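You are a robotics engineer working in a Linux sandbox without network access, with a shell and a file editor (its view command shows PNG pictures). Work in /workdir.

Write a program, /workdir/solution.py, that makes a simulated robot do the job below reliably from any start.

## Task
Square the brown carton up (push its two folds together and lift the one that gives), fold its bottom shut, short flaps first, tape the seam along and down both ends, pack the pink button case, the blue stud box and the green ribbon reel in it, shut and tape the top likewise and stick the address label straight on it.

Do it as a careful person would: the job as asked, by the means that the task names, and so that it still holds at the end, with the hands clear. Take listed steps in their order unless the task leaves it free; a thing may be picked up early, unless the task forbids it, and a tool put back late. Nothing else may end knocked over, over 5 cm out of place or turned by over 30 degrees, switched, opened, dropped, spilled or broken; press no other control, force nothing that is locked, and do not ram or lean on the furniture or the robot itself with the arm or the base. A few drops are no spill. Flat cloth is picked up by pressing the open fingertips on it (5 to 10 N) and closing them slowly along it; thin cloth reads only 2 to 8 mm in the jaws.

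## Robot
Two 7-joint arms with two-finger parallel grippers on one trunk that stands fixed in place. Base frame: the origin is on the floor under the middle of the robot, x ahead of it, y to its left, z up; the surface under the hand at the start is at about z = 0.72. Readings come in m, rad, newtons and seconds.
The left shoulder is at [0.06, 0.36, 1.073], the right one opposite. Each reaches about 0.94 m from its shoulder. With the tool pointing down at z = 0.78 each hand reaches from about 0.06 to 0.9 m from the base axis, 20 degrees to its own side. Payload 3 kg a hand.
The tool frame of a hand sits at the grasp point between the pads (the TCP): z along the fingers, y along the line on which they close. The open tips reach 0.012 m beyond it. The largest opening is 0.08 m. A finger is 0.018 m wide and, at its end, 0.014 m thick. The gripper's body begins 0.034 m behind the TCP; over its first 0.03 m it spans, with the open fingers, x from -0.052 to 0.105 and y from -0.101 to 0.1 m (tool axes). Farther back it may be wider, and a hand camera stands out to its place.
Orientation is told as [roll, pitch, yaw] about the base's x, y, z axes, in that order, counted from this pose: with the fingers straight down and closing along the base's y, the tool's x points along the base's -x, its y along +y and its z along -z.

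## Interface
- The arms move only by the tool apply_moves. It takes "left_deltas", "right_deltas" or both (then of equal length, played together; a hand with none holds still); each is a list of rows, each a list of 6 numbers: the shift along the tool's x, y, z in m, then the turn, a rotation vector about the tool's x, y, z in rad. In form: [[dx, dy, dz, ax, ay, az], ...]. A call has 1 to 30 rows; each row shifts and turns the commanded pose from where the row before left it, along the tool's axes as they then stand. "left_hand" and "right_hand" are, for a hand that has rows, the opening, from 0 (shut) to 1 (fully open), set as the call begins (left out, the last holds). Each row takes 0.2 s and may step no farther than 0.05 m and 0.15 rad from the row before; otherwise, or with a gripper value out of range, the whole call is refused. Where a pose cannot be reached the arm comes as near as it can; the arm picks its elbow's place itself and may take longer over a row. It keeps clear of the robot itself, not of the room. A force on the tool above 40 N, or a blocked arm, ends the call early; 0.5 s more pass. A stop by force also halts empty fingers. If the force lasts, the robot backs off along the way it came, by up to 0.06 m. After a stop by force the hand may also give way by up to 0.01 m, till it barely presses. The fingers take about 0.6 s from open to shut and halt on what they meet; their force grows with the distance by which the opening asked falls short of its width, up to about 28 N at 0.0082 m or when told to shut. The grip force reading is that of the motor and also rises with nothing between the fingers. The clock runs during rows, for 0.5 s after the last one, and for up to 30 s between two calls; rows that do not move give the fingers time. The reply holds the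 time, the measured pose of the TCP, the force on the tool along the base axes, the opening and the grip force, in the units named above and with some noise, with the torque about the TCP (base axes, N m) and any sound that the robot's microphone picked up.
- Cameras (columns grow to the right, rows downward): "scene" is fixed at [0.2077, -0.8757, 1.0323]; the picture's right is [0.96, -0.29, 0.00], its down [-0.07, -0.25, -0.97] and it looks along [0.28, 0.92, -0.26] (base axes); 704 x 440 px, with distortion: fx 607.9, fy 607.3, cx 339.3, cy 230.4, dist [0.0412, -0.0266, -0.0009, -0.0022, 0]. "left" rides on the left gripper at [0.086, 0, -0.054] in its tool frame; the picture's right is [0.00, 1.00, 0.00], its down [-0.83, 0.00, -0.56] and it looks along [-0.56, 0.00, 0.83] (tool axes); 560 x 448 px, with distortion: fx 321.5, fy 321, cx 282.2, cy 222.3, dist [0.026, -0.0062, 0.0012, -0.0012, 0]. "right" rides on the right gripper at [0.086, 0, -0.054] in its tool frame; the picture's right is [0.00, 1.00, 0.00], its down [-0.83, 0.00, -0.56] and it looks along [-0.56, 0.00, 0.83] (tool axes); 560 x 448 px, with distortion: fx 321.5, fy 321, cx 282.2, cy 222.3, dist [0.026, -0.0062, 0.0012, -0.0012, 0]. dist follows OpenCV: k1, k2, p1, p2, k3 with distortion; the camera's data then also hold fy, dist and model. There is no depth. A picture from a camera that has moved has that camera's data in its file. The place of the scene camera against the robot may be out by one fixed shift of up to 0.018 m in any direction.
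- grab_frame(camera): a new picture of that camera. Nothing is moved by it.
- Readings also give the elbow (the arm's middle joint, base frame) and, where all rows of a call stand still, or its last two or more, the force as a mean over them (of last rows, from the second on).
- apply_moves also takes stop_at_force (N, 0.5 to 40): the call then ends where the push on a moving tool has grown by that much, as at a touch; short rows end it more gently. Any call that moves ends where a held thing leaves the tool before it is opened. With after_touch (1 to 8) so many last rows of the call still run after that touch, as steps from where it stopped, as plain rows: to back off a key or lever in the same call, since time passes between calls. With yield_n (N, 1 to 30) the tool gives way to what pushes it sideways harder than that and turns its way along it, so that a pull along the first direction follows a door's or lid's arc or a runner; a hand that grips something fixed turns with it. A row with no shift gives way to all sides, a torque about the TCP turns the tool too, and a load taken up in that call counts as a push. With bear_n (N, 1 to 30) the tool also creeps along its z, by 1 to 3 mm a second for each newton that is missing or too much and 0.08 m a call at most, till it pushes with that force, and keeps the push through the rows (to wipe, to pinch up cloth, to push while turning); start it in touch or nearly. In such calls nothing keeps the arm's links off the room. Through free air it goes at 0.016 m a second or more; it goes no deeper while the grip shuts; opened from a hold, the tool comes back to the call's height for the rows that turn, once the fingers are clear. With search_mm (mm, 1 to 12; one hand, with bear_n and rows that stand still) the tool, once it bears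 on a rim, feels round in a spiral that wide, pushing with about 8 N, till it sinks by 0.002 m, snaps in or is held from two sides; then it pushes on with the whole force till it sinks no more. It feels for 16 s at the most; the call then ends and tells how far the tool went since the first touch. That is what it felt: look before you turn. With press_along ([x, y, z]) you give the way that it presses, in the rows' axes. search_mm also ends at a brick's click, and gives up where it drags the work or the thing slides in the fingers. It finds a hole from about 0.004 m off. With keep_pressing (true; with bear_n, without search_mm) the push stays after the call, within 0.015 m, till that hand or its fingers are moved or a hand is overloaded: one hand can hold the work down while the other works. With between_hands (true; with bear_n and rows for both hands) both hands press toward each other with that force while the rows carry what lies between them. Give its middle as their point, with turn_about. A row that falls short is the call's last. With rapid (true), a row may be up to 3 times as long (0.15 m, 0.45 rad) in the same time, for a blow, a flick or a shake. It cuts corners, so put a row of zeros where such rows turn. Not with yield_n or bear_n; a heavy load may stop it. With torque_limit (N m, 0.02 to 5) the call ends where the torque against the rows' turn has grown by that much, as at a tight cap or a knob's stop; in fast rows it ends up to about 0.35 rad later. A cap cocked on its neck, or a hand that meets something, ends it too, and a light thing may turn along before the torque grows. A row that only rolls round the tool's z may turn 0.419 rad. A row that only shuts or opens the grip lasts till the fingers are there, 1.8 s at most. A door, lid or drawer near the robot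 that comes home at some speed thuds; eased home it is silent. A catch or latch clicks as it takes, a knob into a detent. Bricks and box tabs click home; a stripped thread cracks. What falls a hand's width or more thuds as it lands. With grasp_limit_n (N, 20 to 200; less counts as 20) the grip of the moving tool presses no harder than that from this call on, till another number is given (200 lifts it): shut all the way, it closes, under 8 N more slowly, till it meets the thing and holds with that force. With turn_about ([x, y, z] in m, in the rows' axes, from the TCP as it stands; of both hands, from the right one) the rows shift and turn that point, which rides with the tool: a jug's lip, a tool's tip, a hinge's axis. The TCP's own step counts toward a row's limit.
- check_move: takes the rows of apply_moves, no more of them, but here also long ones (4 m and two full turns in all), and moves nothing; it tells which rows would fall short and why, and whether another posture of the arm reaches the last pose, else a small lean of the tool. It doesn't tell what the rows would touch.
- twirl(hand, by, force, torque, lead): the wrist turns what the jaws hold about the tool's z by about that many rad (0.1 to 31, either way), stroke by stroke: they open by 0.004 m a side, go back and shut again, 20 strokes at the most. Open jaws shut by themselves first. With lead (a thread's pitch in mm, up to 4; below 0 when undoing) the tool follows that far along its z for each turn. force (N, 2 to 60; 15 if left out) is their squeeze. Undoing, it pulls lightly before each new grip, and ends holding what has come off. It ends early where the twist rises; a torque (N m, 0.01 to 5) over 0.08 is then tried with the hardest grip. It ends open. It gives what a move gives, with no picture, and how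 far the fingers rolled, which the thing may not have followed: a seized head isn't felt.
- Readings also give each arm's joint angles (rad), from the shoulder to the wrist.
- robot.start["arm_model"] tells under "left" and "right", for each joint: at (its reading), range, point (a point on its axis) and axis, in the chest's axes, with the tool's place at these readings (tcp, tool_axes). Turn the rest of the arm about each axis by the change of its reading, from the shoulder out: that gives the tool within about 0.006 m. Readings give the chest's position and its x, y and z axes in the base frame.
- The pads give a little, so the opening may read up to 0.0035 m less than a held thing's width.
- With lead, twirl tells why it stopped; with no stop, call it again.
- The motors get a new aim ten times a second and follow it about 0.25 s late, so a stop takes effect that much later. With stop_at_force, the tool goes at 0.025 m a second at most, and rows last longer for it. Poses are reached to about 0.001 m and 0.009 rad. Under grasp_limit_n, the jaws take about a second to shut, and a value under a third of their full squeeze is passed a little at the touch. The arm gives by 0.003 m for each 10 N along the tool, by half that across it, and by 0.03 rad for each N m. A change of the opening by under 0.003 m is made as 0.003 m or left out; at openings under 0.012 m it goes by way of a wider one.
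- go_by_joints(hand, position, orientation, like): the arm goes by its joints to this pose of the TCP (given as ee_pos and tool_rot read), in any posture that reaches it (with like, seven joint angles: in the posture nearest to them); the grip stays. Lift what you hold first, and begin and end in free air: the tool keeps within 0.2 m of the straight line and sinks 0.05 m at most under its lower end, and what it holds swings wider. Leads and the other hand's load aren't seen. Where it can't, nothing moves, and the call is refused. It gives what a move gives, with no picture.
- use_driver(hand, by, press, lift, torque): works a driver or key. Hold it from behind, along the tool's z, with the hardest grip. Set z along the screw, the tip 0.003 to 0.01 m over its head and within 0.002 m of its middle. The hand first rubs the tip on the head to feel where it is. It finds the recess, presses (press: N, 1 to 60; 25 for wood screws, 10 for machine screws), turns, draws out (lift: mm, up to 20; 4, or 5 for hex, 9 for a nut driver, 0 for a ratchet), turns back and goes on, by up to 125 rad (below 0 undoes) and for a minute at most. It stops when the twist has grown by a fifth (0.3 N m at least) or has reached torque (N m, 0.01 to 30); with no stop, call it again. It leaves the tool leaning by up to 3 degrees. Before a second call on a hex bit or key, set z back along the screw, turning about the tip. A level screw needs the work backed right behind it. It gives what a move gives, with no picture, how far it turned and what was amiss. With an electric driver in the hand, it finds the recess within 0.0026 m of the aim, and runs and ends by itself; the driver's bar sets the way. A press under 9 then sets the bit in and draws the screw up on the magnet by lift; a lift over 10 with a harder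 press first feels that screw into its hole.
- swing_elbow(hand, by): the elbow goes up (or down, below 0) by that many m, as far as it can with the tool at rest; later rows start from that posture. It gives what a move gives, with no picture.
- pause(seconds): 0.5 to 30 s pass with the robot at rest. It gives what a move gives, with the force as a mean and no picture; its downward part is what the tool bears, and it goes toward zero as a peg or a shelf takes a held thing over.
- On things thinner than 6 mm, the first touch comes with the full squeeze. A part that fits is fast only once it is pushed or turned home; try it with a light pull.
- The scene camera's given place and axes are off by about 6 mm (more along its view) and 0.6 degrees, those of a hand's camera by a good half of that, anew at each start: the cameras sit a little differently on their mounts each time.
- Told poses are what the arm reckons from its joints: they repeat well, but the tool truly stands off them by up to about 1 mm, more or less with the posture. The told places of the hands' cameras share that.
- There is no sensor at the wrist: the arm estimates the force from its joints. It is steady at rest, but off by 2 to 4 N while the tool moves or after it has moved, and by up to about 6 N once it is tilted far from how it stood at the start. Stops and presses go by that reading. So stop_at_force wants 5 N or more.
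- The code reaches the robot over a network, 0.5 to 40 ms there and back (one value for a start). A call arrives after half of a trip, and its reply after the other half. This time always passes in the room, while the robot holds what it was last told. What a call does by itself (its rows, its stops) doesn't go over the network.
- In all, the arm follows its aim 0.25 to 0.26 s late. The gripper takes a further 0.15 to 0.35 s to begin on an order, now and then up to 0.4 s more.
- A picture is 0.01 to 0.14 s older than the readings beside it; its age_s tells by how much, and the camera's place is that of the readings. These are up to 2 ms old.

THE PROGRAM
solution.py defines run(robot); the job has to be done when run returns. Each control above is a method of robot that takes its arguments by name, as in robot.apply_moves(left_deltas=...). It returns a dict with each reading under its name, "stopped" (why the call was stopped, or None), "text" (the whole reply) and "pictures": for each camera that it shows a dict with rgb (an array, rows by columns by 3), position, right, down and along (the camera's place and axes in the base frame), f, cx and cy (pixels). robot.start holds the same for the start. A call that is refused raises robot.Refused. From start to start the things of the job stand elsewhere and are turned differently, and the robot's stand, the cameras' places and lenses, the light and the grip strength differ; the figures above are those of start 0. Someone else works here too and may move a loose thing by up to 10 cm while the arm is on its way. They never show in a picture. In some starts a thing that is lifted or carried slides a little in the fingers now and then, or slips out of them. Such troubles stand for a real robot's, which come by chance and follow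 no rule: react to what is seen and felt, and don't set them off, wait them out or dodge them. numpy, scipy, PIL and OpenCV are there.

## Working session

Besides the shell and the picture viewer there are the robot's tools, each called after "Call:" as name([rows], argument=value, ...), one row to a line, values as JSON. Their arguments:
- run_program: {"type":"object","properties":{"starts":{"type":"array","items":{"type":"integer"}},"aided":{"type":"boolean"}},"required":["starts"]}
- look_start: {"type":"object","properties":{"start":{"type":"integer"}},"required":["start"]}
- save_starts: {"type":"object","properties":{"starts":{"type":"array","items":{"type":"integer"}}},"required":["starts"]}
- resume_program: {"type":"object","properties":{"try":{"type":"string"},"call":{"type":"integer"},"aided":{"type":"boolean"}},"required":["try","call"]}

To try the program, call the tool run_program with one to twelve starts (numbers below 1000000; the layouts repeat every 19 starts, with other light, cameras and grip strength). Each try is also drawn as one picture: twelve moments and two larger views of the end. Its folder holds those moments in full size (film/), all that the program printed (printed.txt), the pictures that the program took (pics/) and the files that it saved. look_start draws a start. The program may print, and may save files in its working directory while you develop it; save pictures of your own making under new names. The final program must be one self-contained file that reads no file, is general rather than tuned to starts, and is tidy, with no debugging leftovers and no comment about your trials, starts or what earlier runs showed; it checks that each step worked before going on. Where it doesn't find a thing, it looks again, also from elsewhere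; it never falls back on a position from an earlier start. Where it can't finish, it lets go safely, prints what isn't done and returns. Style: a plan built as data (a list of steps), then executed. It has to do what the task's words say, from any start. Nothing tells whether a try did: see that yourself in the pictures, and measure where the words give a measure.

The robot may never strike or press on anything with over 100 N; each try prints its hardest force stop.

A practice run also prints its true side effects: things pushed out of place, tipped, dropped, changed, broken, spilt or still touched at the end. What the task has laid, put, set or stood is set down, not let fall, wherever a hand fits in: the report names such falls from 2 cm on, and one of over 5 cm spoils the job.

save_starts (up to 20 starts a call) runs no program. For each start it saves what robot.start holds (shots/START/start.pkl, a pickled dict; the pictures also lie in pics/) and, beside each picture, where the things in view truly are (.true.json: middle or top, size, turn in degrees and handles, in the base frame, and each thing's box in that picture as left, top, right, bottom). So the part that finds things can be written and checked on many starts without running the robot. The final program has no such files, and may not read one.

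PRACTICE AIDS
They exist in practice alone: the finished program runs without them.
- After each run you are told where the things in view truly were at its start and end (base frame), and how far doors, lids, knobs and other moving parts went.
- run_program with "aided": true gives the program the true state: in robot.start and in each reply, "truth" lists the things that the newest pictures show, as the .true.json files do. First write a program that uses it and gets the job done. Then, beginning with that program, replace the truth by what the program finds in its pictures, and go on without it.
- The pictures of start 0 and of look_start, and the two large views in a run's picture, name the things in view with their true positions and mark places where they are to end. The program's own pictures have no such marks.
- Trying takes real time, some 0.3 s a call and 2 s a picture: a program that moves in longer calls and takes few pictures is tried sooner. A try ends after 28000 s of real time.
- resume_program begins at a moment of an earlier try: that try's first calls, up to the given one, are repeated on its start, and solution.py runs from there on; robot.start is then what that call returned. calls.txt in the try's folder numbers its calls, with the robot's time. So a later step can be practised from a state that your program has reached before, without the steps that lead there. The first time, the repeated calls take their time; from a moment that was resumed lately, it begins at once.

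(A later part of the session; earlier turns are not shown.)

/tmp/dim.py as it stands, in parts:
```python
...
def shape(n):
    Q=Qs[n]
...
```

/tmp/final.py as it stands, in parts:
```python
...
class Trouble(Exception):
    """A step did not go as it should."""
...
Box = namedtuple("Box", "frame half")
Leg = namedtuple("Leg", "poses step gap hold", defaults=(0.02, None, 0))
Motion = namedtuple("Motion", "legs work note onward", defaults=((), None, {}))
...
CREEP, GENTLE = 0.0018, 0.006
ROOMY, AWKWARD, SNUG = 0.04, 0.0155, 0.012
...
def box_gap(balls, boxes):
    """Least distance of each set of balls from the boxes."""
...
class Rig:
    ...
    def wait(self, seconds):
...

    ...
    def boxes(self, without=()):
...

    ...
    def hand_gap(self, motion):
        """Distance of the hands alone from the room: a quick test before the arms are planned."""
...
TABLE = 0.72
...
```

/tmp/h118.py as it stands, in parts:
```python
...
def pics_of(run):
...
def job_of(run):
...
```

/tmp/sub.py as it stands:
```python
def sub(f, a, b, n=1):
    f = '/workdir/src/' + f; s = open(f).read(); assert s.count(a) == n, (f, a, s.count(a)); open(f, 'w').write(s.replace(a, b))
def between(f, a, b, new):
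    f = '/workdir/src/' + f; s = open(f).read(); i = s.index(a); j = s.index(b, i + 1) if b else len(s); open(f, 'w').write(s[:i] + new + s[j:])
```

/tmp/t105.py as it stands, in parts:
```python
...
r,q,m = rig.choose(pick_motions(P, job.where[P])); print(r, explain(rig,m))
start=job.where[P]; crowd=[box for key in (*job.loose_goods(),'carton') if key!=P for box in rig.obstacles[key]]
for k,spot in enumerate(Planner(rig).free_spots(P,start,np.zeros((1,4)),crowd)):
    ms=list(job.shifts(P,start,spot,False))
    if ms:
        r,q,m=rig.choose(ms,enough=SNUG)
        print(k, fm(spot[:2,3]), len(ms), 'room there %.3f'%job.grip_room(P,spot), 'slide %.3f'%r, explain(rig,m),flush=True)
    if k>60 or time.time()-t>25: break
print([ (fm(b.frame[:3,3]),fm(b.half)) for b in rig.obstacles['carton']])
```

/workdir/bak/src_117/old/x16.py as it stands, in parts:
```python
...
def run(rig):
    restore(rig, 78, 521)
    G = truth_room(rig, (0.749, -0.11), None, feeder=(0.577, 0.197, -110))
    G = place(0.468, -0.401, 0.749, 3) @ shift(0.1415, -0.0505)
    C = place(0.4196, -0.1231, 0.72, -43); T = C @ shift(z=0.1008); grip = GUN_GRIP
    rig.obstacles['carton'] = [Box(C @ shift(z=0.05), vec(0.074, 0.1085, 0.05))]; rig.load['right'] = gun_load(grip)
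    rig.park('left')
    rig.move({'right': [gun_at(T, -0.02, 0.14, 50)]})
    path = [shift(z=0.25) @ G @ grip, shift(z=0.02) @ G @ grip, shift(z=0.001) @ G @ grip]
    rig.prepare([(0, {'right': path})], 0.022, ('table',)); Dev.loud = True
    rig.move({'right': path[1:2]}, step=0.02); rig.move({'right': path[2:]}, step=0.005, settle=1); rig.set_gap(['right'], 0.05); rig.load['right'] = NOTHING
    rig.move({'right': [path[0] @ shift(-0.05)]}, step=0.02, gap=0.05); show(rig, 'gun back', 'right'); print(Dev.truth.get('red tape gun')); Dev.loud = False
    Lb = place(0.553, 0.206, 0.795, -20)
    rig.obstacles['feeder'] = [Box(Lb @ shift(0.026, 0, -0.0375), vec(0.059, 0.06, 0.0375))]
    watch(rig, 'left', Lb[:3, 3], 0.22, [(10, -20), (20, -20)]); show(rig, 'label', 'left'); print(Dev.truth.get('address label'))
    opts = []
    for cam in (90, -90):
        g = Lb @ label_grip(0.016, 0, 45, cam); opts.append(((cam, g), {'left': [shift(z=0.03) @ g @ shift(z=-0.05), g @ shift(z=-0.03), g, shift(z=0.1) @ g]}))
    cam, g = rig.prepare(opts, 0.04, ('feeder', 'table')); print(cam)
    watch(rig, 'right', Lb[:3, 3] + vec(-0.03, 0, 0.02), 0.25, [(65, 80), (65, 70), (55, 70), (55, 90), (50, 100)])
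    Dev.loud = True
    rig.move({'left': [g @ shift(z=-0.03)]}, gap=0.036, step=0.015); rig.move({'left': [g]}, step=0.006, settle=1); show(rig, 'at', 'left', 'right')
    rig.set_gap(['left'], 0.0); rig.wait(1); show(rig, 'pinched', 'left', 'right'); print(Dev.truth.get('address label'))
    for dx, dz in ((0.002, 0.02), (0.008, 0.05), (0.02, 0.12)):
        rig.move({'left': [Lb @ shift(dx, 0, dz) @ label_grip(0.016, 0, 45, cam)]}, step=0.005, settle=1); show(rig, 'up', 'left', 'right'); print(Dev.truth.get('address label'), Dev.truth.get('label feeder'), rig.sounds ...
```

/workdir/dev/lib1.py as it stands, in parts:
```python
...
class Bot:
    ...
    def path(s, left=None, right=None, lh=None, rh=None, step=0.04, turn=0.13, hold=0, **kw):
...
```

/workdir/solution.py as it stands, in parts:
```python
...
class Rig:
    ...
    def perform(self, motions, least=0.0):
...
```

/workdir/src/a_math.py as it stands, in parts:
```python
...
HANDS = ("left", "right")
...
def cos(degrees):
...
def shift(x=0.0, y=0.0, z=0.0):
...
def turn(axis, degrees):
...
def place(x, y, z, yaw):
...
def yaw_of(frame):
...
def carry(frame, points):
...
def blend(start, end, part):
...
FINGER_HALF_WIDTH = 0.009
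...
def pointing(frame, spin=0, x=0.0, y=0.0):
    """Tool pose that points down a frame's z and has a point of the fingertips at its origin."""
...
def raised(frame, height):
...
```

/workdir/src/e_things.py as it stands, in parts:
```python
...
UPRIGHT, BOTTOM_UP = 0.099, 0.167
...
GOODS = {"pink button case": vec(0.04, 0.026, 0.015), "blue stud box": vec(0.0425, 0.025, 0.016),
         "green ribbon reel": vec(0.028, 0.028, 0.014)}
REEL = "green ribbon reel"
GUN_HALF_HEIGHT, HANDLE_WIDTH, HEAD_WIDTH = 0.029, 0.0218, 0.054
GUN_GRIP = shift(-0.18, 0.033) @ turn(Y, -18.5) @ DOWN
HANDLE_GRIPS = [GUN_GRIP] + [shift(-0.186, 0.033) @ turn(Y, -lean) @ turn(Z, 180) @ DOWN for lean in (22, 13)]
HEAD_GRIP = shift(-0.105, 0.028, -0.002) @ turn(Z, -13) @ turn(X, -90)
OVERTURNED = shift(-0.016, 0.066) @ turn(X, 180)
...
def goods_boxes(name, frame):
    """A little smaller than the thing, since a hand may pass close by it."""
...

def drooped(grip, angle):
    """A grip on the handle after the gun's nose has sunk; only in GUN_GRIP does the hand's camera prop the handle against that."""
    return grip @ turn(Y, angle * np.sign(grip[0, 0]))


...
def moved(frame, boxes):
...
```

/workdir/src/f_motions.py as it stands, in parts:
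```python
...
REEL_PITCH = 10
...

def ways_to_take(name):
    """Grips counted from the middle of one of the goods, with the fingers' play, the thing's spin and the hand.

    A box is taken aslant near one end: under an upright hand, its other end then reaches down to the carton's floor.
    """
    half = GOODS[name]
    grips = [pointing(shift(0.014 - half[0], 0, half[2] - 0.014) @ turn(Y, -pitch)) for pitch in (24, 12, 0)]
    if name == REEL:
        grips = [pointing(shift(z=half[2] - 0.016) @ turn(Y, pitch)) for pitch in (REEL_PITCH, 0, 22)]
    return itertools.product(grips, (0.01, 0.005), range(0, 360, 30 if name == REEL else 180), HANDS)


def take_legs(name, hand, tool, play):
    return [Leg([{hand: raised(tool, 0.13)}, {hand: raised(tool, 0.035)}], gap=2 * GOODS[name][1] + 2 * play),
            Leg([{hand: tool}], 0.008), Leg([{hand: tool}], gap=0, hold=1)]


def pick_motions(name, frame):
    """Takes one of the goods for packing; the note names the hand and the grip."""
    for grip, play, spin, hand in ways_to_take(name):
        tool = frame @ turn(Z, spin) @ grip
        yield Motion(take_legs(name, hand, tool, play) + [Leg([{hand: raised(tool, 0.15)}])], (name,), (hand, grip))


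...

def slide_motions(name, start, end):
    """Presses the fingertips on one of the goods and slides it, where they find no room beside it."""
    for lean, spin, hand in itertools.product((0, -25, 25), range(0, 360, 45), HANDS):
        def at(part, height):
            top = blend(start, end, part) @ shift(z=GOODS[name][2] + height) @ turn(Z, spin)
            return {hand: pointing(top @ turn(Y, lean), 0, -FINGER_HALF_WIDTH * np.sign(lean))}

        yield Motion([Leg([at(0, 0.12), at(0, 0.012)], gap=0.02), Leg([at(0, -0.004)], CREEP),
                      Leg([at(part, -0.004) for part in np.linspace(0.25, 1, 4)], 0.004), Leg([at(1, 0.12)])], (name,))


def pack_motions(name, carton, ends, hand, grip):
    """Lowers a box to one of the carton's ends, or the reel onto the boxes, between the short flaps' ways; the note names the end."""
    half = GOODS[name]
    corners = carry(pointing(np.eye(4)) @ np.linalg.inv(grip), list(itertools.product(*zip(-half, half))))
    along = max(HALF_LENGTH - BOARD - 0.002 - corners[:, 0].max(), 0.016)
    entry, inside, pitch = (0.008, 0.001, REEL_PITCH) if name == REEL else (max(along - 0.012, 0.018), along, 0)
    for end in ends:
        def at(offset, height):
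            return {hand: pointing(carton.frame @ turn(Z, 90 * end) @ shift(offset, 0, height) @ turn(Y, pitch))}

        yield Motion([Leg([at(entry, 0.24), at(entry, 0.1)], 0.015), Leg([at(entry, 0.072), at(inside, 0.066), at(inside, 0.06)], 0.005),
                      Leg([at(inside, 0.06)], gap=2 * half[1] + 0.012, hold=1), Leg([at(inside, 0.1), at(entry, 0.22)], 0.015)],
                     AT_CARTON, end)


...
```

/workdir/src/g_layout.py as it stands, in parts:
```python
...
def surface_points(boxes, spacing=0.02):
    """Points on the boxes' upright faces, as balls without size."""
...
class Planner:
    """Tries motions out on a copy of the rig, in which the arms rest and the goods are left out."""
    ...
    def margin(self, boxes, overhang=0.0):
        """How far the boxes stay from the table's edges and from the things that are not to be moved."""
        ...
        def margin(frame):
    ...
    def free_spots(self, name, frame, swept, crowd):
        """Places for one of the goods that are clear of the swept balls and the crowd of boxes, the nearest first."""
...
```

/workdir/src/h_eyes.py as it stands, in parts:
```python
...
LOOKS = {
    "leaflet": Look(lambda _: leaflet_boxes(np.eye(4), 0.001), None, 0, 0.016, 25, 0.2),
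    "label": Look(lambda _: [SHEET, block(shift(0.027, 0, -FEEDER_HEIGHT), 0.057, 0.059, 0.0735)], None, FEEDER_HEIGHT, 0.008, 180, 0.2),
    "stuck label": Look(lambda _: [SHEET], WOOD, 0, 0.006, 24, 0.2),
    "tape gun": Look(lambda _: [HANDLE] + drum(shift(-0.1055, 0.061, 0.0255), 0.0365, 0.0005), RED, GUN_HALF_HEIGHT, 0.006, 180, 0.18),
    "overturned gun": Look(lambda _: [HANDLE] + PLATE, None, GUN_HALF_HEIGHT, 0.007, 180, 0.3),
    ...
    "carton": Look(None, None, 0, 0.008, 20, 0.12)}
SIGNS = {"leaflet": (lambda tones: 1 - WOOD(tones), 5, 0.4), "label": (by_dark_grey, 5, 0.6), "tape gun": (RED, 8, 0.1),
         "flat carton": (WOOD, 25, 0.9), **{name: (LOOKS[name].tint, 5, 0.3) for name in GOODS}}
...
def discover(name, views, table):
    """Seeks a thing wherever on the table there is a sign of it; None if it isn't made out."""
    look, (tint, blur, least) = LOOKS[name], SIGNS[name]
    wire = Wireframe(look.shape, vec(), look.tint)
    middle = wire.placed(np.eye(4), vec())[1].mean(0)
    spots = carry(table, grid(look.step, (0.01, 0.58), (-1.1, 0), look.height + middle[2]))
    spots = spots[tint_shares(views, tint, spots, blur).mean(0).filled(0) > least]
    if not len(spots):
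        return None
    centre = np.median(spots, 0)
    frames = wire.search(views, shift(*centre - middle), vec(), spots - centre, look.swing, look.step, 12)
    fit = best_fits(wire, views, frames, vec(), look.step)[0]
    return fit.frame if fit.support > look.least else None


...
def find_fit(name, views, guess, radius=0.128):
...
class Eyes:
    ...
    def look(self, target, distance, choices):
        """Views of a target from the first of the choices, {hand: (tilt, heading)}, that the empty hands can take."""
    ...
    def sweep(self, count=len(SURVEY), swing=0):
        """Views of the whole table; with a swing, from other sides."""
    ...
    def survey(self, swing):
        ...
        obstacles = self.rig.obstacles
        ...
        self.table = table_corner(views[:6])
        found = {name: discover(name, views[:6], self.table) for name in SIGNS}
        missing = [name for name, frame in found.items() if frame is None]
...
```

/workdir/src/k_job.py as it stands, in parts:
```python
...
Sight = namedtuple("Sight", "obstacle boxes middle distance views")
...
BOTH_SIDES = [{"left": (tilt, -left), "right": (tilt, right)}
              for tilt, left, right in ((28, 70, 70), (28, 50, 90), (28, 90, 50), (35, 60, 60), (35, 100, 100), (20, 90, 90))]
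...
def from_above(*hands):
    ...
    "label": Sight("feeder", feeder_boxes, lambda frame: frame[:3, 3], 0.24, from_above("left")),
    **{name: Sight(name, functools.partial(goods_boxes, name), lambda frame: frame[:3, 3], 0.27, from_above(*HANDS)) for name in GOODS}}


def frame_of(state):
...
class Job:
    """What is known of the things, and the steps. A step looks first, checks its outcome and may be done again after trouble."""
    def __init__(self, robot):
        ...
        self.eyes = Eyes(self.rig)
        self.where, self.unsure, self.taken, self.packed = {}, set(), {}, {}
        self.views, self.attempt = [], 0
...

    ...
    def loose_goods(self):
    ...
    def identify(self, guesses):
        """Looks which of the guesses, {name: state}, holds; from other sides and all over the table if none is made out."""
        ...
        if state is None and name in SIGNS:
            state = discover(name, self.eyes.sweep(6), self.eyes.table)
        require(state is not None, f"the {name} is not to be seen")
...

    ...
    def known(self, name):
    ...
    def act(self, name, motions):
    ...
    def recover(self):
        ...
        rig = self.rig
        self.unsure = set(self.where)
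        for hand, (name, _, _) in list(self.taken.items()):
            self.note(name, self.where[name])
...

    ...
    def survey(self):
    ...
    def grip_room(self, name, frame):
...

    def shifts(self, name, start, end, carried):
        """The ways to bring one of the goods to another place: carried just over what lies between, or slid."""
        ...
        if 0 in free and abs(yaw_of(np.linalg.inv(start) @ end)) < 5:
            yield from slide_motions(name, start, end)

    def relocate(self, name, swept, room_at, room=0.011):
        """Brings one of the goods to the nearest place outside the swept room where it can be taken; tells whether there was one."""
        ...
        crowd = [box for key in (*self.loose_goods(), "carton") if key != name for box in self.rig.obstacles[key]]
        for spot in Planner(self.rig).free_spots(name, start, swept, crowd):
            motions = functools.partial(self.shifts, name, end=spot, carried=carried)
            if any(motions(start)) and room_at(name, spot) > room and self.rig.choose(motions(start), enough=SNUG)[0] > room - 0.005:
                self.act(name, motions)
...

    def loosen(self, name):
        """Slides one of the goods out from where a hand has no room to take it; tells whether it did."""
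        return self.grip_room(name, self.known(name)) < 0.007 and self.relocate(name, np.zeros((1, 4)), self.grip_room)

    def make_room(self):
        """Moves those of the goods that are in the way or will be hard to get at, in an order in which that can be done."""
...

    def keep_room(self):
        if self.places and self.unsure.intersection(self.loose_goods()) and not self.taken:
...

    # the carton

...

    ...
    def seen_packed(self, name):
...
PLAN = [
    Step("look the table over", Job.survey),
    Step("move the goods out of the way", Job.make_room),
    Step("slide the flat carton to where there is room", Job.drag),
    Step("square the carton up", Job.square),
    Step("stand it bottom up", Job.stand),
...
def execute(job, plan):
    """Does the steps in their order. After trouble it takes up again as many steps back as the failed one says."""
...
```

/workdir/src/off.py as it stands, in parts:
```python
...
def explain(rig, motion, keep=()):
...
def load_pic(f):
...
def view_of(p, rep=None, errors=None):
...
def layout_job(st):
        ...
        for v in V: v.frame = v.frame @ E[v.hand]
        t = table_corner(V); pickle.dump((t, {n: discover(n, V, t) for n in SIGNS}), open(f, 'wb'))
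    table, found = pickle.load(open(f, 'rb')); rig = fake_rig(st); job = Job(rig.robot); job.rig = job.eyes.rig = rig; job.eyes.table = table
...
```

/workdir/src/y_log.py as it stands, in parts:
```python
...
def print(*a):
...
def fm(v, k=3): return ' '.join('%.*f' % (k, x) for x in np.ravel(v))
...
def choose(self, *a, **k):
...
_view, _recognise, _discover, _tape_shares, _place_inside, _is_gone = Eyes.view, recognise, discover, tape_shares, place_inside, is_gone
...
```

View /workdir/runs/118_start109/film.png

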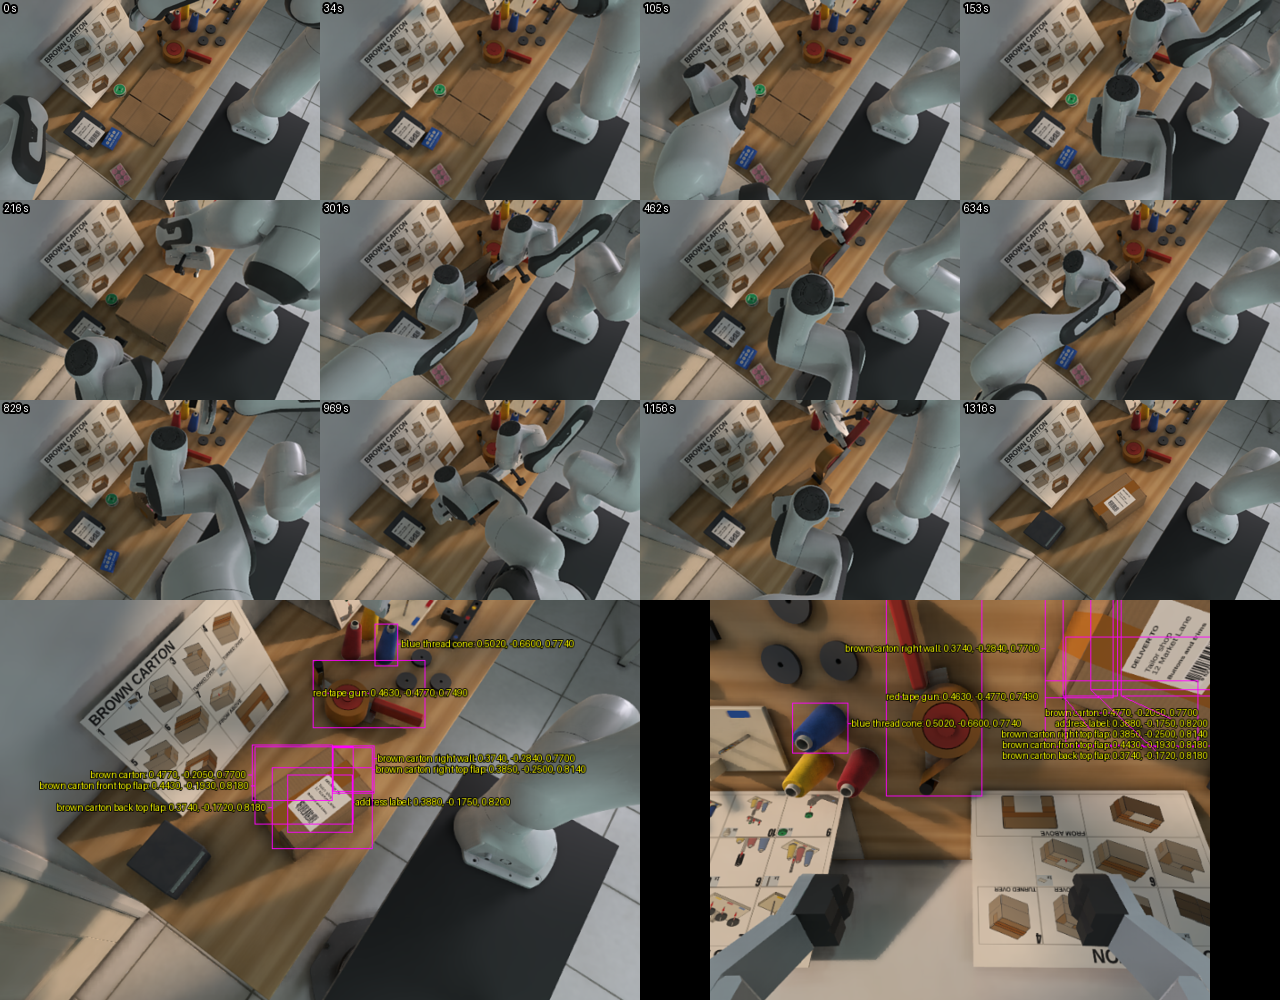

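```bash
cd /workdir/src; python3 - <<'E'
exec(open('/tmp/sub.py').read())
sub('e_things.py','''REEL = "green ribbon reel"
''','''REEL = "green ribbon reel"
Tipped = namedtuple("Tipped", "name tilt half")
TIPPED = {f"{name} on its {face}": Tipped(name, tilt, np.abs(tilt[:3, :3]) @ half) for name, half in GOODS.items()
          for face, tilt in (("end", turn(Y, 90)), ("side", turn(Z, 90) @ turn(X, 90)))[name == REEL:]}
''')
sub('e_things.py','''def drooped(grip, angle):''','''def tipped_boxes(half, frame):
    return [Box(frame, half)]


def drooped(grip, angle):''')
between('f_motions.py','def ways_to_take(name):','def take_legs','''def ways_to_take(name, middle=False):
    """Grips counted from the middle of one of the goods, with the fingers' play, the thing's spin and the hand.

    For packing, a box is taken aslant near one end: under an upright hand, its other end then reaches down to the carton's floor.
    """
    half = GOODS[name]
    grips = [pointing(shift(z=half[2] - 0.014) @ turn(Y, pitch)) for pitch in (0, -12) if middle]
    grips += [pointing(shift(0.014 - half[0], 0, half[2] - 0.014) @ turn(Y, -pitch)) for pitch in (24, 12, 0)]
    if name == REEL:
        grips = [pointing(shift(z=half[2] - 0.016) @ turn(Y, pitch)) for pitch in (REEL_PITCH, 0, 22)]
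    return itertools.product(grips, (0.01, 0.005), range(0, 360, 30 if name == REEL else 180), HANDS)


''')
sub('f_motions.py','''    for grip, play, spin, hand in ways_to_take(name):
        tools =''','''    for grip, play, spin, hand in ways_to_take(name, middle=True):
        tools =''')
between('f_motions.py','def slide_motions(','def pack_motions','''def ways_to_press(name):
    """Tool poses, counted from the middle of one of the goods, in which the fingertips lie on it."""
    half = GOODS[name]
    return [pointing(shift(part * half[0], 0, half[2]) @ turn(Z, spin) @ turn(Y, lean), 0, -FINGER_HALF_WIDTH * np.sign(lean))
            for part, lean, spin in itertools.product((0, -0.6, 0.6), (0, -25, 25), range(0, 360, 20))]


def slide_motions(name, start, end, presses):
    """Presses the fingertips on one of the goods and slides it, where they find no room beside it."""
    for press, hand in itertools.product(presses, HANDS):
        def at(part, height):
            return {hand: raised(blend(start, end, part), height) @ press}

        yield Motion([Leg([at(0, 0.12), at(0, 0.012)], gap=0.02), Leg([at(0, -0.004)], CREEP),
                      Leg([at(part, -0.004) for part in np.linspace(0.25, 1, 4)], 0.004), Leg([at(1, 0.12)])], (name,))


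def tip_motions(tipped, frame):
    """The fingertips lead one of the goods that stands on an end or a side over its edge, along the frame's x."""
    thick, _, tall = 2 * tipped.half
    edge = frame @ shift(thick / 2, 0, -tall / 2)
    for slant, lean, spin, hand in itertools.product((0, 35, -35), (0, 25), (0, 180), HANDS):
        def at(angle, back=0.0, lift=0.0):
            point = carry(edge @ turn(Y, angle), (-thick - back, 0, tall - 0.012)) + lift * Z
            return {hand: pointing(place(*point, yaw_of(frame) + slant) @ turn(Y, -lean), spin, -FINGER_HALF_WIDTH * cos(spin))}

        yield Motion([Leg([at(0, 0.02, 0.12), at(0, 0.02)], gap=0.004), Leg([at(angle) for angle in range(0, 51, 10)], 0.003),
                      Leg([at(50, 0, 0.1)])], (tipped.name,))


''')
sub('h_eyes.py','''SIGNS = {"leaflet"''','''LOOKS.update({rest: LOOKS[name]._replace(shape=lambda angles, name=name, tilt=tilt: moved(tilt, LOOKS[name].shape(angles)),
                                         height=half[2], swing=180 if name == REEL else 90) for rest, (name, tilt, half) in TIPPED.items()})
SIGNS = {"leaflet"''')
sub('h_eyes.py','''    """Seeks a thing wherever on the table there is a sign of it; None if it isn't made out."""
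    look, (tint, blur, least) = LOOKS[name], SIGNS[name]
''','''    """(score, frame) of a thing that is sought wherever on the table there is a sign of it; the frame is None if it isn't made out."""
    look, (tint, blur, least) = LOOKS[name], SIGNS[TIPPED[name].name if name in TIPPED else name]
''')
sub('h_eyes.py','''    if not len(spots):
        return None
''','''    if not len(spots):
        return -1.0, None
''')
sub('h_eyes.py','''    return fit.frame if fit.support > look.least else None
''','''    return (fit.score, fit.frame) if fit.support > look.least else (-1.0, None)
''')
sub('h_eyes.py','discover(name, views[:6], self.table) for','discover(name, views[:6], self.table)[1] for')
sub('k_job.py','state = discover(name, self.eyes.sweep(6), self.eyes.table)','state = discover(name, self.eyes.sweep(6), self.eyes.table)[1]')
sub('k_job.py','''from_above(*HANDS)) for name in GOODS}}
''','''from_above(*HANDS)) for name in GOODS},
    **{rest: Sight(name, functools.partial(tipped_boxes, half), lambda frame: frame[:3, 3], 0.3, BOTH_SIDES + from_above(*HANDS))
       for rest, (name, _, half) in TIPPED.items()}}
''')
sub('k_job.py','self.where, self.unsure, self.taken, self.packed = {}, set(), {}, {}','self.where, self.unsure, self.fallen, self.taken, self.packed = {}, set(), set(), {}, {}')
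sub('k_job.py','''        self.unsure = set(self.where)
''','''        rig.wait(1)
        self.unsure = set(self.where)
        self.fallen |= {taken.name for taken in self.taken.values() if taken.name in GOODS}
''')
sub('k_job.py','def shifts(self, name, start, end, carried):','def shifts(self, name, start, end, carried, presses):')
sub('k_job.py','yield from slide_motions(name, start, end)','yield from slide_motions(name, start, end, presses)')
sub('k_job.py','''    def relocate(self''','''    def free_presses(self, name, frame):
        """Some of the ways to press on one of the goods for which a hand has room, the roomiest first."""
        rated = [(min(self.rig.hand_gap(next(slide_motions(name, frame, frame, [press]))), SNUG), press) for press in ways_to_press(name)]
        return [press for gap, press in sorted(rated, key=lambda pair: -pair[0])[:40] if gap > 0]

    def relocate(self''')
sub('k_job.py','''        for spot in Planner(self.rig).free_spots(name, start, swept, crowd):
            motions = functools.partial(self.shifts, name, end=spot, carried=carried)
''','''        presses = self.free_presses(name, start)
        for spot in Planner(self.rig).free_spots(name, start, swept, crowd):
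            motions = functools.partial(self.shifts, name, end=spot, carried=carried, presses=presses)
''')
between('k_job.py','    def keep_room(self):','    # the carton','''    def tippings(self, rest, frame):
        """The ways to tip one of the goods over, toward where there is room for it to lie."""
        tipped = TIPPED[rest]

        def room(side):
            lying = [Box(side @ shift(tipped.half[0] + tipped.half[2], 0, tipped.half[0] - tipped.half[2]), tipped.half[::-1])]
            return min(Planner(self.rig).margin(lying), box_gap(surface_points(lying), self.rig.boxes((tipped.name, "table"))))

        first, second = sorted((frame, frame @ turn(Z, 180)), key=room, reverse=True)
        return [motion for side in (first, second)[:2 if room(second) > 0.01 else 1] for motion in tip_motions(tipped, side)]

    def lay_flat(self, name):
        """Seeks one of the goods that has slipped from the fingers; if it has come to stand on an end or a side, tips it over."""
        if "carton" in self.where and self.where["carton"].rim == UPRIGHT and self.seen_packed(name):
            return
        rests, views = [*(rest for rest in TIPPED if TIPPED[rest].name == name), name], self.eyes.sweep(6)
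        frame = max((discover(rest, views, self.eyes.table) for rest in rests), key=lambda pair: pair[0])[1]
        frame = self.where[name] if frame is None else frame
        for _ in range(3):
            rest = self.identify({rest: place(*frame[:2, 3], TABLE + LOOKS[rest].height, yaw_of(frame)) for rest in rests})
            if rest == name:
                return
            frame = self.where[rest]
            self.act(rest, functools.partial(self.tippings, rest))
        raise Trouble(f"the {name} doesn't come to lie flat")

    def keep_room(self):
        for name in sorted(self.fallen):
            self.lay_flat(name)
            self.fallen.remove(name)
            self.make_room()
        if self.places and self.unsure.intersection(self.loose_goods()) and not self.taken:
            self.make_room()

''')
E
grep -n "discover(" off.py dry.py y_log.py x_aided.py | cut -c1-160; sed -i 's/{n: discover(n, V, t) for n in SIGNS}/{n: discover(n, V, t)[1] for n in SIGNS}/' off.py
sed -i 's/ms=list(job.shifts(P,start,spot,False))/ms=list(job.shifts(P,start,spot,False,presses))/; s/^start=job.where\[P\];/start=job.where[P]; presses=job.free_presses(P,start); print(len(presses), time.time()-t);/' /tmp/t105.py
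python3 - <<'E'
s=open('/tmp/t105.py').read()
a=s.index('for k,spot')
s=s[:a]+'''for k,spot in enumerate(Planner(rig).free_spots(P,start,np.zeros((1,4)),crowd)):
    ms=list(job.shifts(P,start,spot,False,presses))
    if ms and job.grip_room(P,spot)>0.011:
        r,q,m=rig.choose(ms,enough=SNUG)
        print(k, fm(spot[:2,3]), len(ms), 'slide %.3f'%r, explain(rig,m), '%.0f s'%(time.time()-t),flush=True)
        if r>0.006: break
    if time.time()-t>25: break
print('end',k)
'''
open('/tmp/t105.py','w').write(s)
E
cat > /tmp/t106.py <<'E'
exec(open('/tmp/h118.py').read())
def rests(n): return [*(r for r in TIPPED if TIPPED[r].name==n), n]
def show_all(job, n, V):
    for r in rests(n):
        t=time.time(); s,f=discover(r,V,job.eyes.table); print('  ',r,'%.3f'%s, None if f is None else fm(f[:3,3])+' %.0f'%yaw_of(f),'%.1fs'%(time.time()-t),flush=True)
job=job_of('118_start106'); F=pics_of('118_start106'); print([os.path.basename(f) for f in F[9:22]])
V=[view_of(load_pic(f),None,job.eyes.errors) for f in F[:6]]
for n in GOODS: print(n); show_all(job,n,V)
V=[view_of(load_pic(f),None,job.eyes.errors) for f in F[14:20]]
print('after'); show_all(job,'pink button case',V)
for idx in ((10,11),(11,12),(13,14),(15,18)):
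    V=[view_of(load_pic(F[k]),None,job.eyes.errors) for k in idx]
    for r in rests('pink button case'):
        t=time.time(); fit=find_fit(r,V,place(0.52,-0.02,TABLE+LOOKS[r].height,0)); print(idx,r,'%.3f %.3f'%(fit.score,fit.support),fm(fit.frame[:3,3]),'%.0f'%yaw_of(fit.frame),'%.1fs'%(time.time()-t),flush=True)
E
OMP_NUM_THREADS=1 timeout 100 python3 /tmp/t105.py > /tmp/o105 2>&1 & OMP_NUM_THREADS=1 timeout 100 python3 /tmp/t106.py; wait; cat /tmp/o105
```

```text
off.py:132:        t = table_corner(V); pickle.dump((t, {n: discover(n, V, t) for n in SIGNS}), open(f, 'wb'))
y_log.py:93:def discover(name, views, table):
y_log.py:94:    f = _discover(name, views, table); s = None if name == 'leaflet' else truth_of(name, views, f)[0]
['049_right.png', '061_left.png', '064_left.png', '069_left.png', '073_left.png', '079_right.png', '085_left.png', '089_left.png', '093_left.png', '097_left.png', '104_right.png', '108_right.png', '113_right.png']
pink button case
   pink button case on its end -1.000 None 1.7s
   pink button case on its side -1.000 None 1.8s
   pink button case 0.100 0.483 0.015 0.735 -8 2.0s
blue stud box
   blue stud box on its end 0.074 0.607 -0.663 0.762 15 0.8s
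   blue stud box on its side 0.087 0.471 0.099 0.745 82 1.0s
   blue stud box 0.357 0.471 0.093 0.736 -7 1.1s
green ribbon reel
   green ribbon reel on its side -1.000 None 1.2s
   green ribbon reel 0.424 0.654 -0.008 0.734 3 0.8s
after
   pink button case on its end 0.123 0.527 -0.023 0.760 -22 1.5s
   pink button case on its side -0.120 0.535 -0.015 0.746 -25 1.7s
   pink button case -1.000 None 1.9s
(10, 11) pink button case on its end -0.053 0.072 0.517 -0.052 0.760 -29 1.1s
(10, 11) pink button case on its side -0.050 0.079 0.528 -0.046 0.746 -35 1.5s
(10, 11) pink button case -0.074 0.067 0.554 -0.052 0.735 -38 1.9s
(11, 12) pink button case on its end 0.019 0.110 0.521 -0.022 0.760 -19 1.2s
(11, 12) pink button case on its side -0.010 0.095 0.509 -0.032 0.746 -26 1.6s
(11, 12) pink button case -0.111 0.055 0.504 -0.030 0.735 67 2.1s
(13, 14) pink button case on its end 0.040 0.129 0.535 -0.036 0.760 68 1.0s
(13, 14) pink button case on its side 0.024 0.110 0.522 -0.040 0.746 -25 1.5s
(13, 14) pink button case -0.225 0.026 0.501 -0.043 0.735 -30 2.2s
(15, 18) pink button case on its end 0.120 0.163 0.527 -0.023 0.760 -21 1.1s
(15, 18) pink button case on its side 0.005 0.102 0.535 -0.016 0.746 -25 1.7s
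(15, 18) pink button case -0.084 0.062 0.535 -0.002 0.735 -23 2.4s
grip room -0.004000005386769721 0.1411881446838379
-0.004000005386769721 -4 l:feeder b53 @58%; 10 l:carton b46 @47%
8 1.1238505840301514
117 0.419 -0.049 16 slide 0.005 5 l:feeder b53 @52%; 9 l:carton b46 @34% 4 s
133 0.419 -0.019 16 slide 0.005 5 l:feeder b54 @52%; 9 l:carton b46 @34% 5 s
143 0.389 -0.034 16 slide 0.005 5 l:feeder b53 @47%; 9 l:carton b46 @34% 5 s
154 0.419 0.011 16 slide 0.005 5 l:feeder b54 @52%; 9 l:carton b46 @34% 6 s
164 0.389 -0.004 16 slide 0.005 5 l:feeder b53 @47%; 9 l:carton b46 @34% 6 s
175 0.419 0.041 16 slide 0.005 5 l:feeder b54 @52%; 9 l:carton b46 @34% 7 s
181 0.389 0.026 16 slide 0.005 5 l:feeder b53 @47%; 9 l:carton b46 @34% 7 s
end 654
```

```bash
cd /workdir/src; python3 - <<'E'
exec(open('/tmp/sub.py').read())
sub('k_job.py','''        return self.grip_room(name, self.known(name)) < 0.007 and self.relocate(name, np.zeros((1, 4)), self.grip_room)
''','''        tries = (self.relocate(name, np.zeros((1, 4)), self.grip_room, room) for room in (0.011, 0.007))
        return self.grip_room(name, self.known(name)) < 0.007 and any(tries)
''')
sub('f_motions.py','range(0, 360, 20))]','range(0, 360, 15))]')
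sub('y_log.py','f = _discover(name, views, table);','r = _discover(name, views, table); f = r[1];')
E
sed -n 93,98p y_log.py | cut -c1-200
cat [a-w]_*.py > ../solution.py; cat >> ../solution.py <<'E'


def run(robot):
    P = "pink button case"
    job = Job(robot)
    sign = SIGNS.pop(P)
    found = job.eyes.survey(0)
    SIGNS[P] = sign
    job.rig.obstacles["clutter"] = [b for b in job.rig.obstacles["clutter"] if b.frame[1, 3] < -0.3]
    found[P] = place(0.484, 0.016, 0.735, -8)
    job.eyes.survey = lambda swing: found
    job.survey()
    job.fallen = {P}
    job.unsure = set(job.where)
    old = Job.identify
    def identify(self, guesses):
        name = old(self, guesses)
        f = frame_of(self.where[name])
        print("t=%.0f" % self.rig.reading["t"], name, np.round(f[:3, 3], 3), round(yaw_of(f)), self.rig.sounds[-3:])
        return name
    Job.identify = identify
    execute(job, [PLAN[1], PLAN[-1]])
E
python3 -m py_compile ../solution.py; sed -n 44,50p ../runs/118_start106/calls.txt
```

```text
def discover(name, views, table):
    r = _discover(name, views, table); f = r[1]; s = None if name == 'leaflet' else truth_of(name, views, f)[0]
    if f is None or Dev.step or s is not None and apart(s, f, 0 if name == REEL else 0.1) > 0.004: print('   discover', name, None if f is None else fm(f[:2, 3]), '' if s is None or f is None else 'er
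    return f
def tape_shares(*a): r = _tape_shares(*a); print('   tape', Dev.n, fm(r, 2)); return r
def place_inside(*a): r = _place_inside(*a); print('   inside', Dev.n, r and fm(r)); return r
44 86.0 s pause
45 88.3 s apply_moves
46 90.3 s go_by_joints
47 92.3 s go_by_joints
48 94.8 s go_by_joints
49 95.9 s apply_moves
50 95.9 s grab_frame
```

Call:
resume_program(try="118_start106", call=49)

```text
start 106: the program ran to its end; ended at 723 s after 359 calls; force stops 0; side effects: none; picture: runs/119_start106/film.png
truly, at the start (base frame, m): brown carton middle [0.488, -0.144, 0.722], turned -88.0 degrees; pink button case middle [0.484, 0.016, 0.735], turned 172.0 degrees; brown carton inside top [0.446, -0.145, 0.793], turned -88.0 degrees; blue stud box middle [0.47, 0.094, 0.736], turned 172.0 degrees; green ribbon reel middle [0.654, -0.007, 0.734], turned 152.0 degrees; address label middle [0.697, 0.121, 0.795], turned -91.0 degrees; brown carton back wall middle [0.492, -0.284, 0.731], turned to 178.0 degrees (shut 90.0, open 0.0); brown carton back top flap middle [0.576, -0.281, 0.731], turned to 0.0 degrees (shut 90.0, open 0.0); brown carton back bottom flap middle [0.408, -0.286, 0.731], turned to 0.0 degrees (shut 90.0, open 0.0); brown carton left wall middle [0.487, -0.109, 0.728], turned to 2.0 degrees (shut 90.0, open 0.0); brown carton front top flap middle [0.572, -0.142, 0.722], turned to 0.0 degrees (shut 90.0, open 0.0); brown carton front bottom flap middle [0.404, -0.146, 0.722], turned to 0.0 degrees (shut 90.0, open 0.0); brown carton left top flap middle [0.567, -0.107, 0.728], turned to 0.0 degrees (shut 90.0, open 0.0); brown carton left bottom flap middle [0.407, -0.111, 0.728], turned to 0.0 degrees (shut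 90.0, open 0.0); red tape gun middle [0.555, -0.477, 0.749], turned 9.0 degrees; label feeder middle [0.723, 0.12, 0.757], turned -91.0 degrees
truly, at the end (base frame, m): brown carton middle [0.488, -0.144, 0.722], turned -88.0 degrees; pink button case middle [0.576, 0.079, 0.735], turned 179.0 degrees; brown carton inside top [0.446, -0.145, 0.794], turned -88.0 degrees; blue stud box middle [0.441, 0.094, 0.736], turned 172.0 degrees; green ribbon reel middle [0.654, -0.007, 0.734], turned 152.0 degrees; address label middle [0.697, 0.121, 0.795], turned -91.0 degrees; red tape gun middle [0.555, -0.477, 0.749], turned 9.0 degrees; brown carton right bottom flap middle [0.413, -0.321, 0.724], turned to -0.0 degrees (shut 90.0, open 0.0); brown carton back bottom flap middle [0.408, -0.286, 0.73], turned to 0.0 degrees (shut 90.0, open 0.0); brown carton back wall middle [0.492, -0.284, 0.731], turned to 178.0 degrees (shut 90.0, open 0.0)
truly, parts that move: brown carton back wall turns from 90 (shut) to 0 (open) degrees: 178 at the start, 178 to 178 on the way, 178 at the end; brown carton back top flap turns from 90 (shut) to 0 (open) degrees: 0 at the start, 0 to 0 on the way, 0 at the end; brown carton back bottom flap turns from 90 (shut) to 0 (open) degrees: 0 at the start, 0 to 0 on the way, 0 at the end; brown carton left wall turns from 90 (shut) to 0 (open) degrees: 2 at the start, 2 to 2 on the way, 2 at the end; brown carton front top flap turns from 90 (shut) to 0 (open) degrees: 0 at the start, -0.1 to 0 on the way, -0.1 at the end; brown carton front bottom flap turns from 90 (shut) to 0 (open) degrees: 0 at the start, 0 to 0.1 on the way, 0.1 at the end; brown carton left top flap turns from 90 (shut) to 0 (open) degrees: 0 at the start, 0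 to 0.6 on the way, 0.5 at the end; brown carton left bottom flap turns from 90 (shut) to 0 (open) degrees: 0 at the start, 0 to 0 on the way, 0 at the end
t=212 pink button case on its end [ 0.524 -0.028  0.76 ] -19 []
t=237 pink button case on its end [ 0.527 -0.02   0.76 ] -19 []
t=258 pink button case on its end [ 0.511 -0.032  0.76 ] -103 []
t=287 pink button case on its end [ 0.508 -0.046  0.76 ] -91 []
t=320 pink button case on its end [ 0.508 -0.045  0.76 ] -96 []
Could not keep the goods out of the way: the pink button case on its end doesn't stay in its place
t=332 pink button case [ 0.549 -0.015  0.735] 70 []
t=335 blue stud box [0.47  0.094 0.736] -8 []
t=340 green ribbon reel [ 0.654 -0.007  0.734] 13 []
t=400 pink button case [ 0.528 -0.025  0.735] -22 []
Could not move the goods out of the way: the pink button case is not to be seen
t=523 pink button case on its end [ 0.523 -0.027  0.76 ] -22 []
t=548 pink button case on its end [ 0.526 -0.02   0.76 ] -16 []
t=569 pink button case on its end [ 0.525 -0.02   0.76 ] -16 []
t=597 pink button case [ 0.547 -0.023  0.735] -3 []
t=609 blue stud box [0.47  0.094 0.736] -8 []
t=614 green ribbon reel [ 0.653 -0.007  0.734] 19 []
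t=644 pink button case [ 0.585 -0.037  0.735] 85 []
Could not keep the goods out of the way: there is no room for the hands
t=649 pink button case [ 0.57  -0.027  0.735] 176 []
t=653 blue stud box [0.47  0.094 0.736] -8 []
t=658 green ribbon reel [ 0.653 -0.007  0.734] 16 []
t=674 pink button case [ 0.569 -0.027  0.735] 177 []
t=695 pink button case [0.575 0.079 0.735] 179 []
t=720 blue stud box [0.441 0.095 0.736] -8 []
The carton is packed, taped and labelled.
```

```bash
cd /workdir/src; python3 - <<'E'
exec(open('/tmp/sub.py').read())
between('k_job.py','''        rests, views = [*(rest''','''        raise Trouble(f"the {name} doesn't come''','''        rests = [name, *(rest for rest in TIPPED if TIPPED[rest].name == name)]
        for _ in range(3):
            views = self.eyes.sweep(6)
            (_, frame), rest = max(((discover(rest, views, self.eyes.table), rest) for rest in rests), key=lambda pair: pair[0][0])
            if frame is None:
                return
            self.rig.obstacles[name] = goods_boxes(name, frame) if rest == name else [Box(frame, TIPPED[rest].half)]
            self.where[name] = place(*frame[:2, 3], TABLE + GOODS[name][2], yaw_of(frame))
            if rest == name:
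                return
            self.rig.perform(self.tippings(TIPPED[rest], frame))
''')
sub('k_job.py','''    def tippings(self, rest, frame):
        """The ways to tip one of the goods over, toward where there is room for it to lie."""
        tipped = TIPPED[rest]

''','''    def tippings(self, tipped, frame):
        """The ways to tip one of the goods over, toward where there is room for it to lie."""
''')
sub('k_job.py',''' for name in GOODS},
    **{rest: Sight(name, functools.partial(tipped_boxes, half), lambda frame: frame[:3, 3], 0.3, BOTH_SIDES + from_above(*HANDS))
       for rest, (name, _, half) in TIPPED.items()}}
''',''' for name in GOODS}}
''')
sub('e_things.py','''def tipped_boxes(half, frame):
    return [Box(frame, half)]


''','')
sub('y_log.py','''    return f
def tape_shares''','''    return r
def tape_shares''')
s=open('/workdir/solution.py').read()
open('/tmp/tail106.py','w').write(s[s.rindex('def run(robot):'):])
E
cat [a-w]_*.py > ../solution.py; echo >> ../solution.py; cat /tmp/tail106.py >> ../solution.py; python3 -m py_compile ../solution.py; grep -n "def lay_flat" -A32 k_job.py
```

```text
224:    def lay_flat(self, name):
225-        """Seeks one of the goods that has slipped from the fingers; if it has come to stand on an end or a side, tips it over."""
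226-        if "carton" in self.where and self.where["carton"].rim == UPRIGHT and self.seen_packed(name):
227-            return
228-        rests = [name, *(rest for rest in TIPPED if TIPPED[rest].name == name)]
229-        for _ in range(3):
230-            views = self.eyes.sweep(6)
231-            (_, frame), rest = max(((discover(rest, views, self.eyes.table), rest) for rest in rests), key=lambda pair: pair[0][0])
232-            if frame is None:
233-                return
234-            self.rig.obstacles[name] = goods_boxes(name, frame) if rest == name else [Box(frame, TIPPED[rest].half)]
235-            self.where[name] = place(*frame[:2, 3], TABLE + GOODS[name][2], yaw_of(frame))
236-            if rest == name:
237-                return
238-            self.rig.perform(self.tippings(TIPPED[rest], frame))
239-        raise Trouble(f"the {name} doesn't come to lie flat")
240-
241-    def keep_room(self):
242-        for name in sorted(self.fallen):
243-            self.lay_flat(name)
244-            self.fallen.remove(name)
245-            self.make_room()
246-        if self.places and self.unsure.intersection(self.loose_goods()) and not self.taken:
247-            self.make_room()
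248-
249-    # the carton
250-
251-    def reshape(self, before, after, expected, action):
252-        """Brings the carton from one form into the next, unless an earlier attempt has done so after all."""
253-        guesses = {before: self.where[before], after: expected}
254-        if not self.attempt or self.identify(guesses) == before:
255-            action()
256-            require(self.identify({after: expected, before: self.where[before]}) == after, "the carton is as it was")
```

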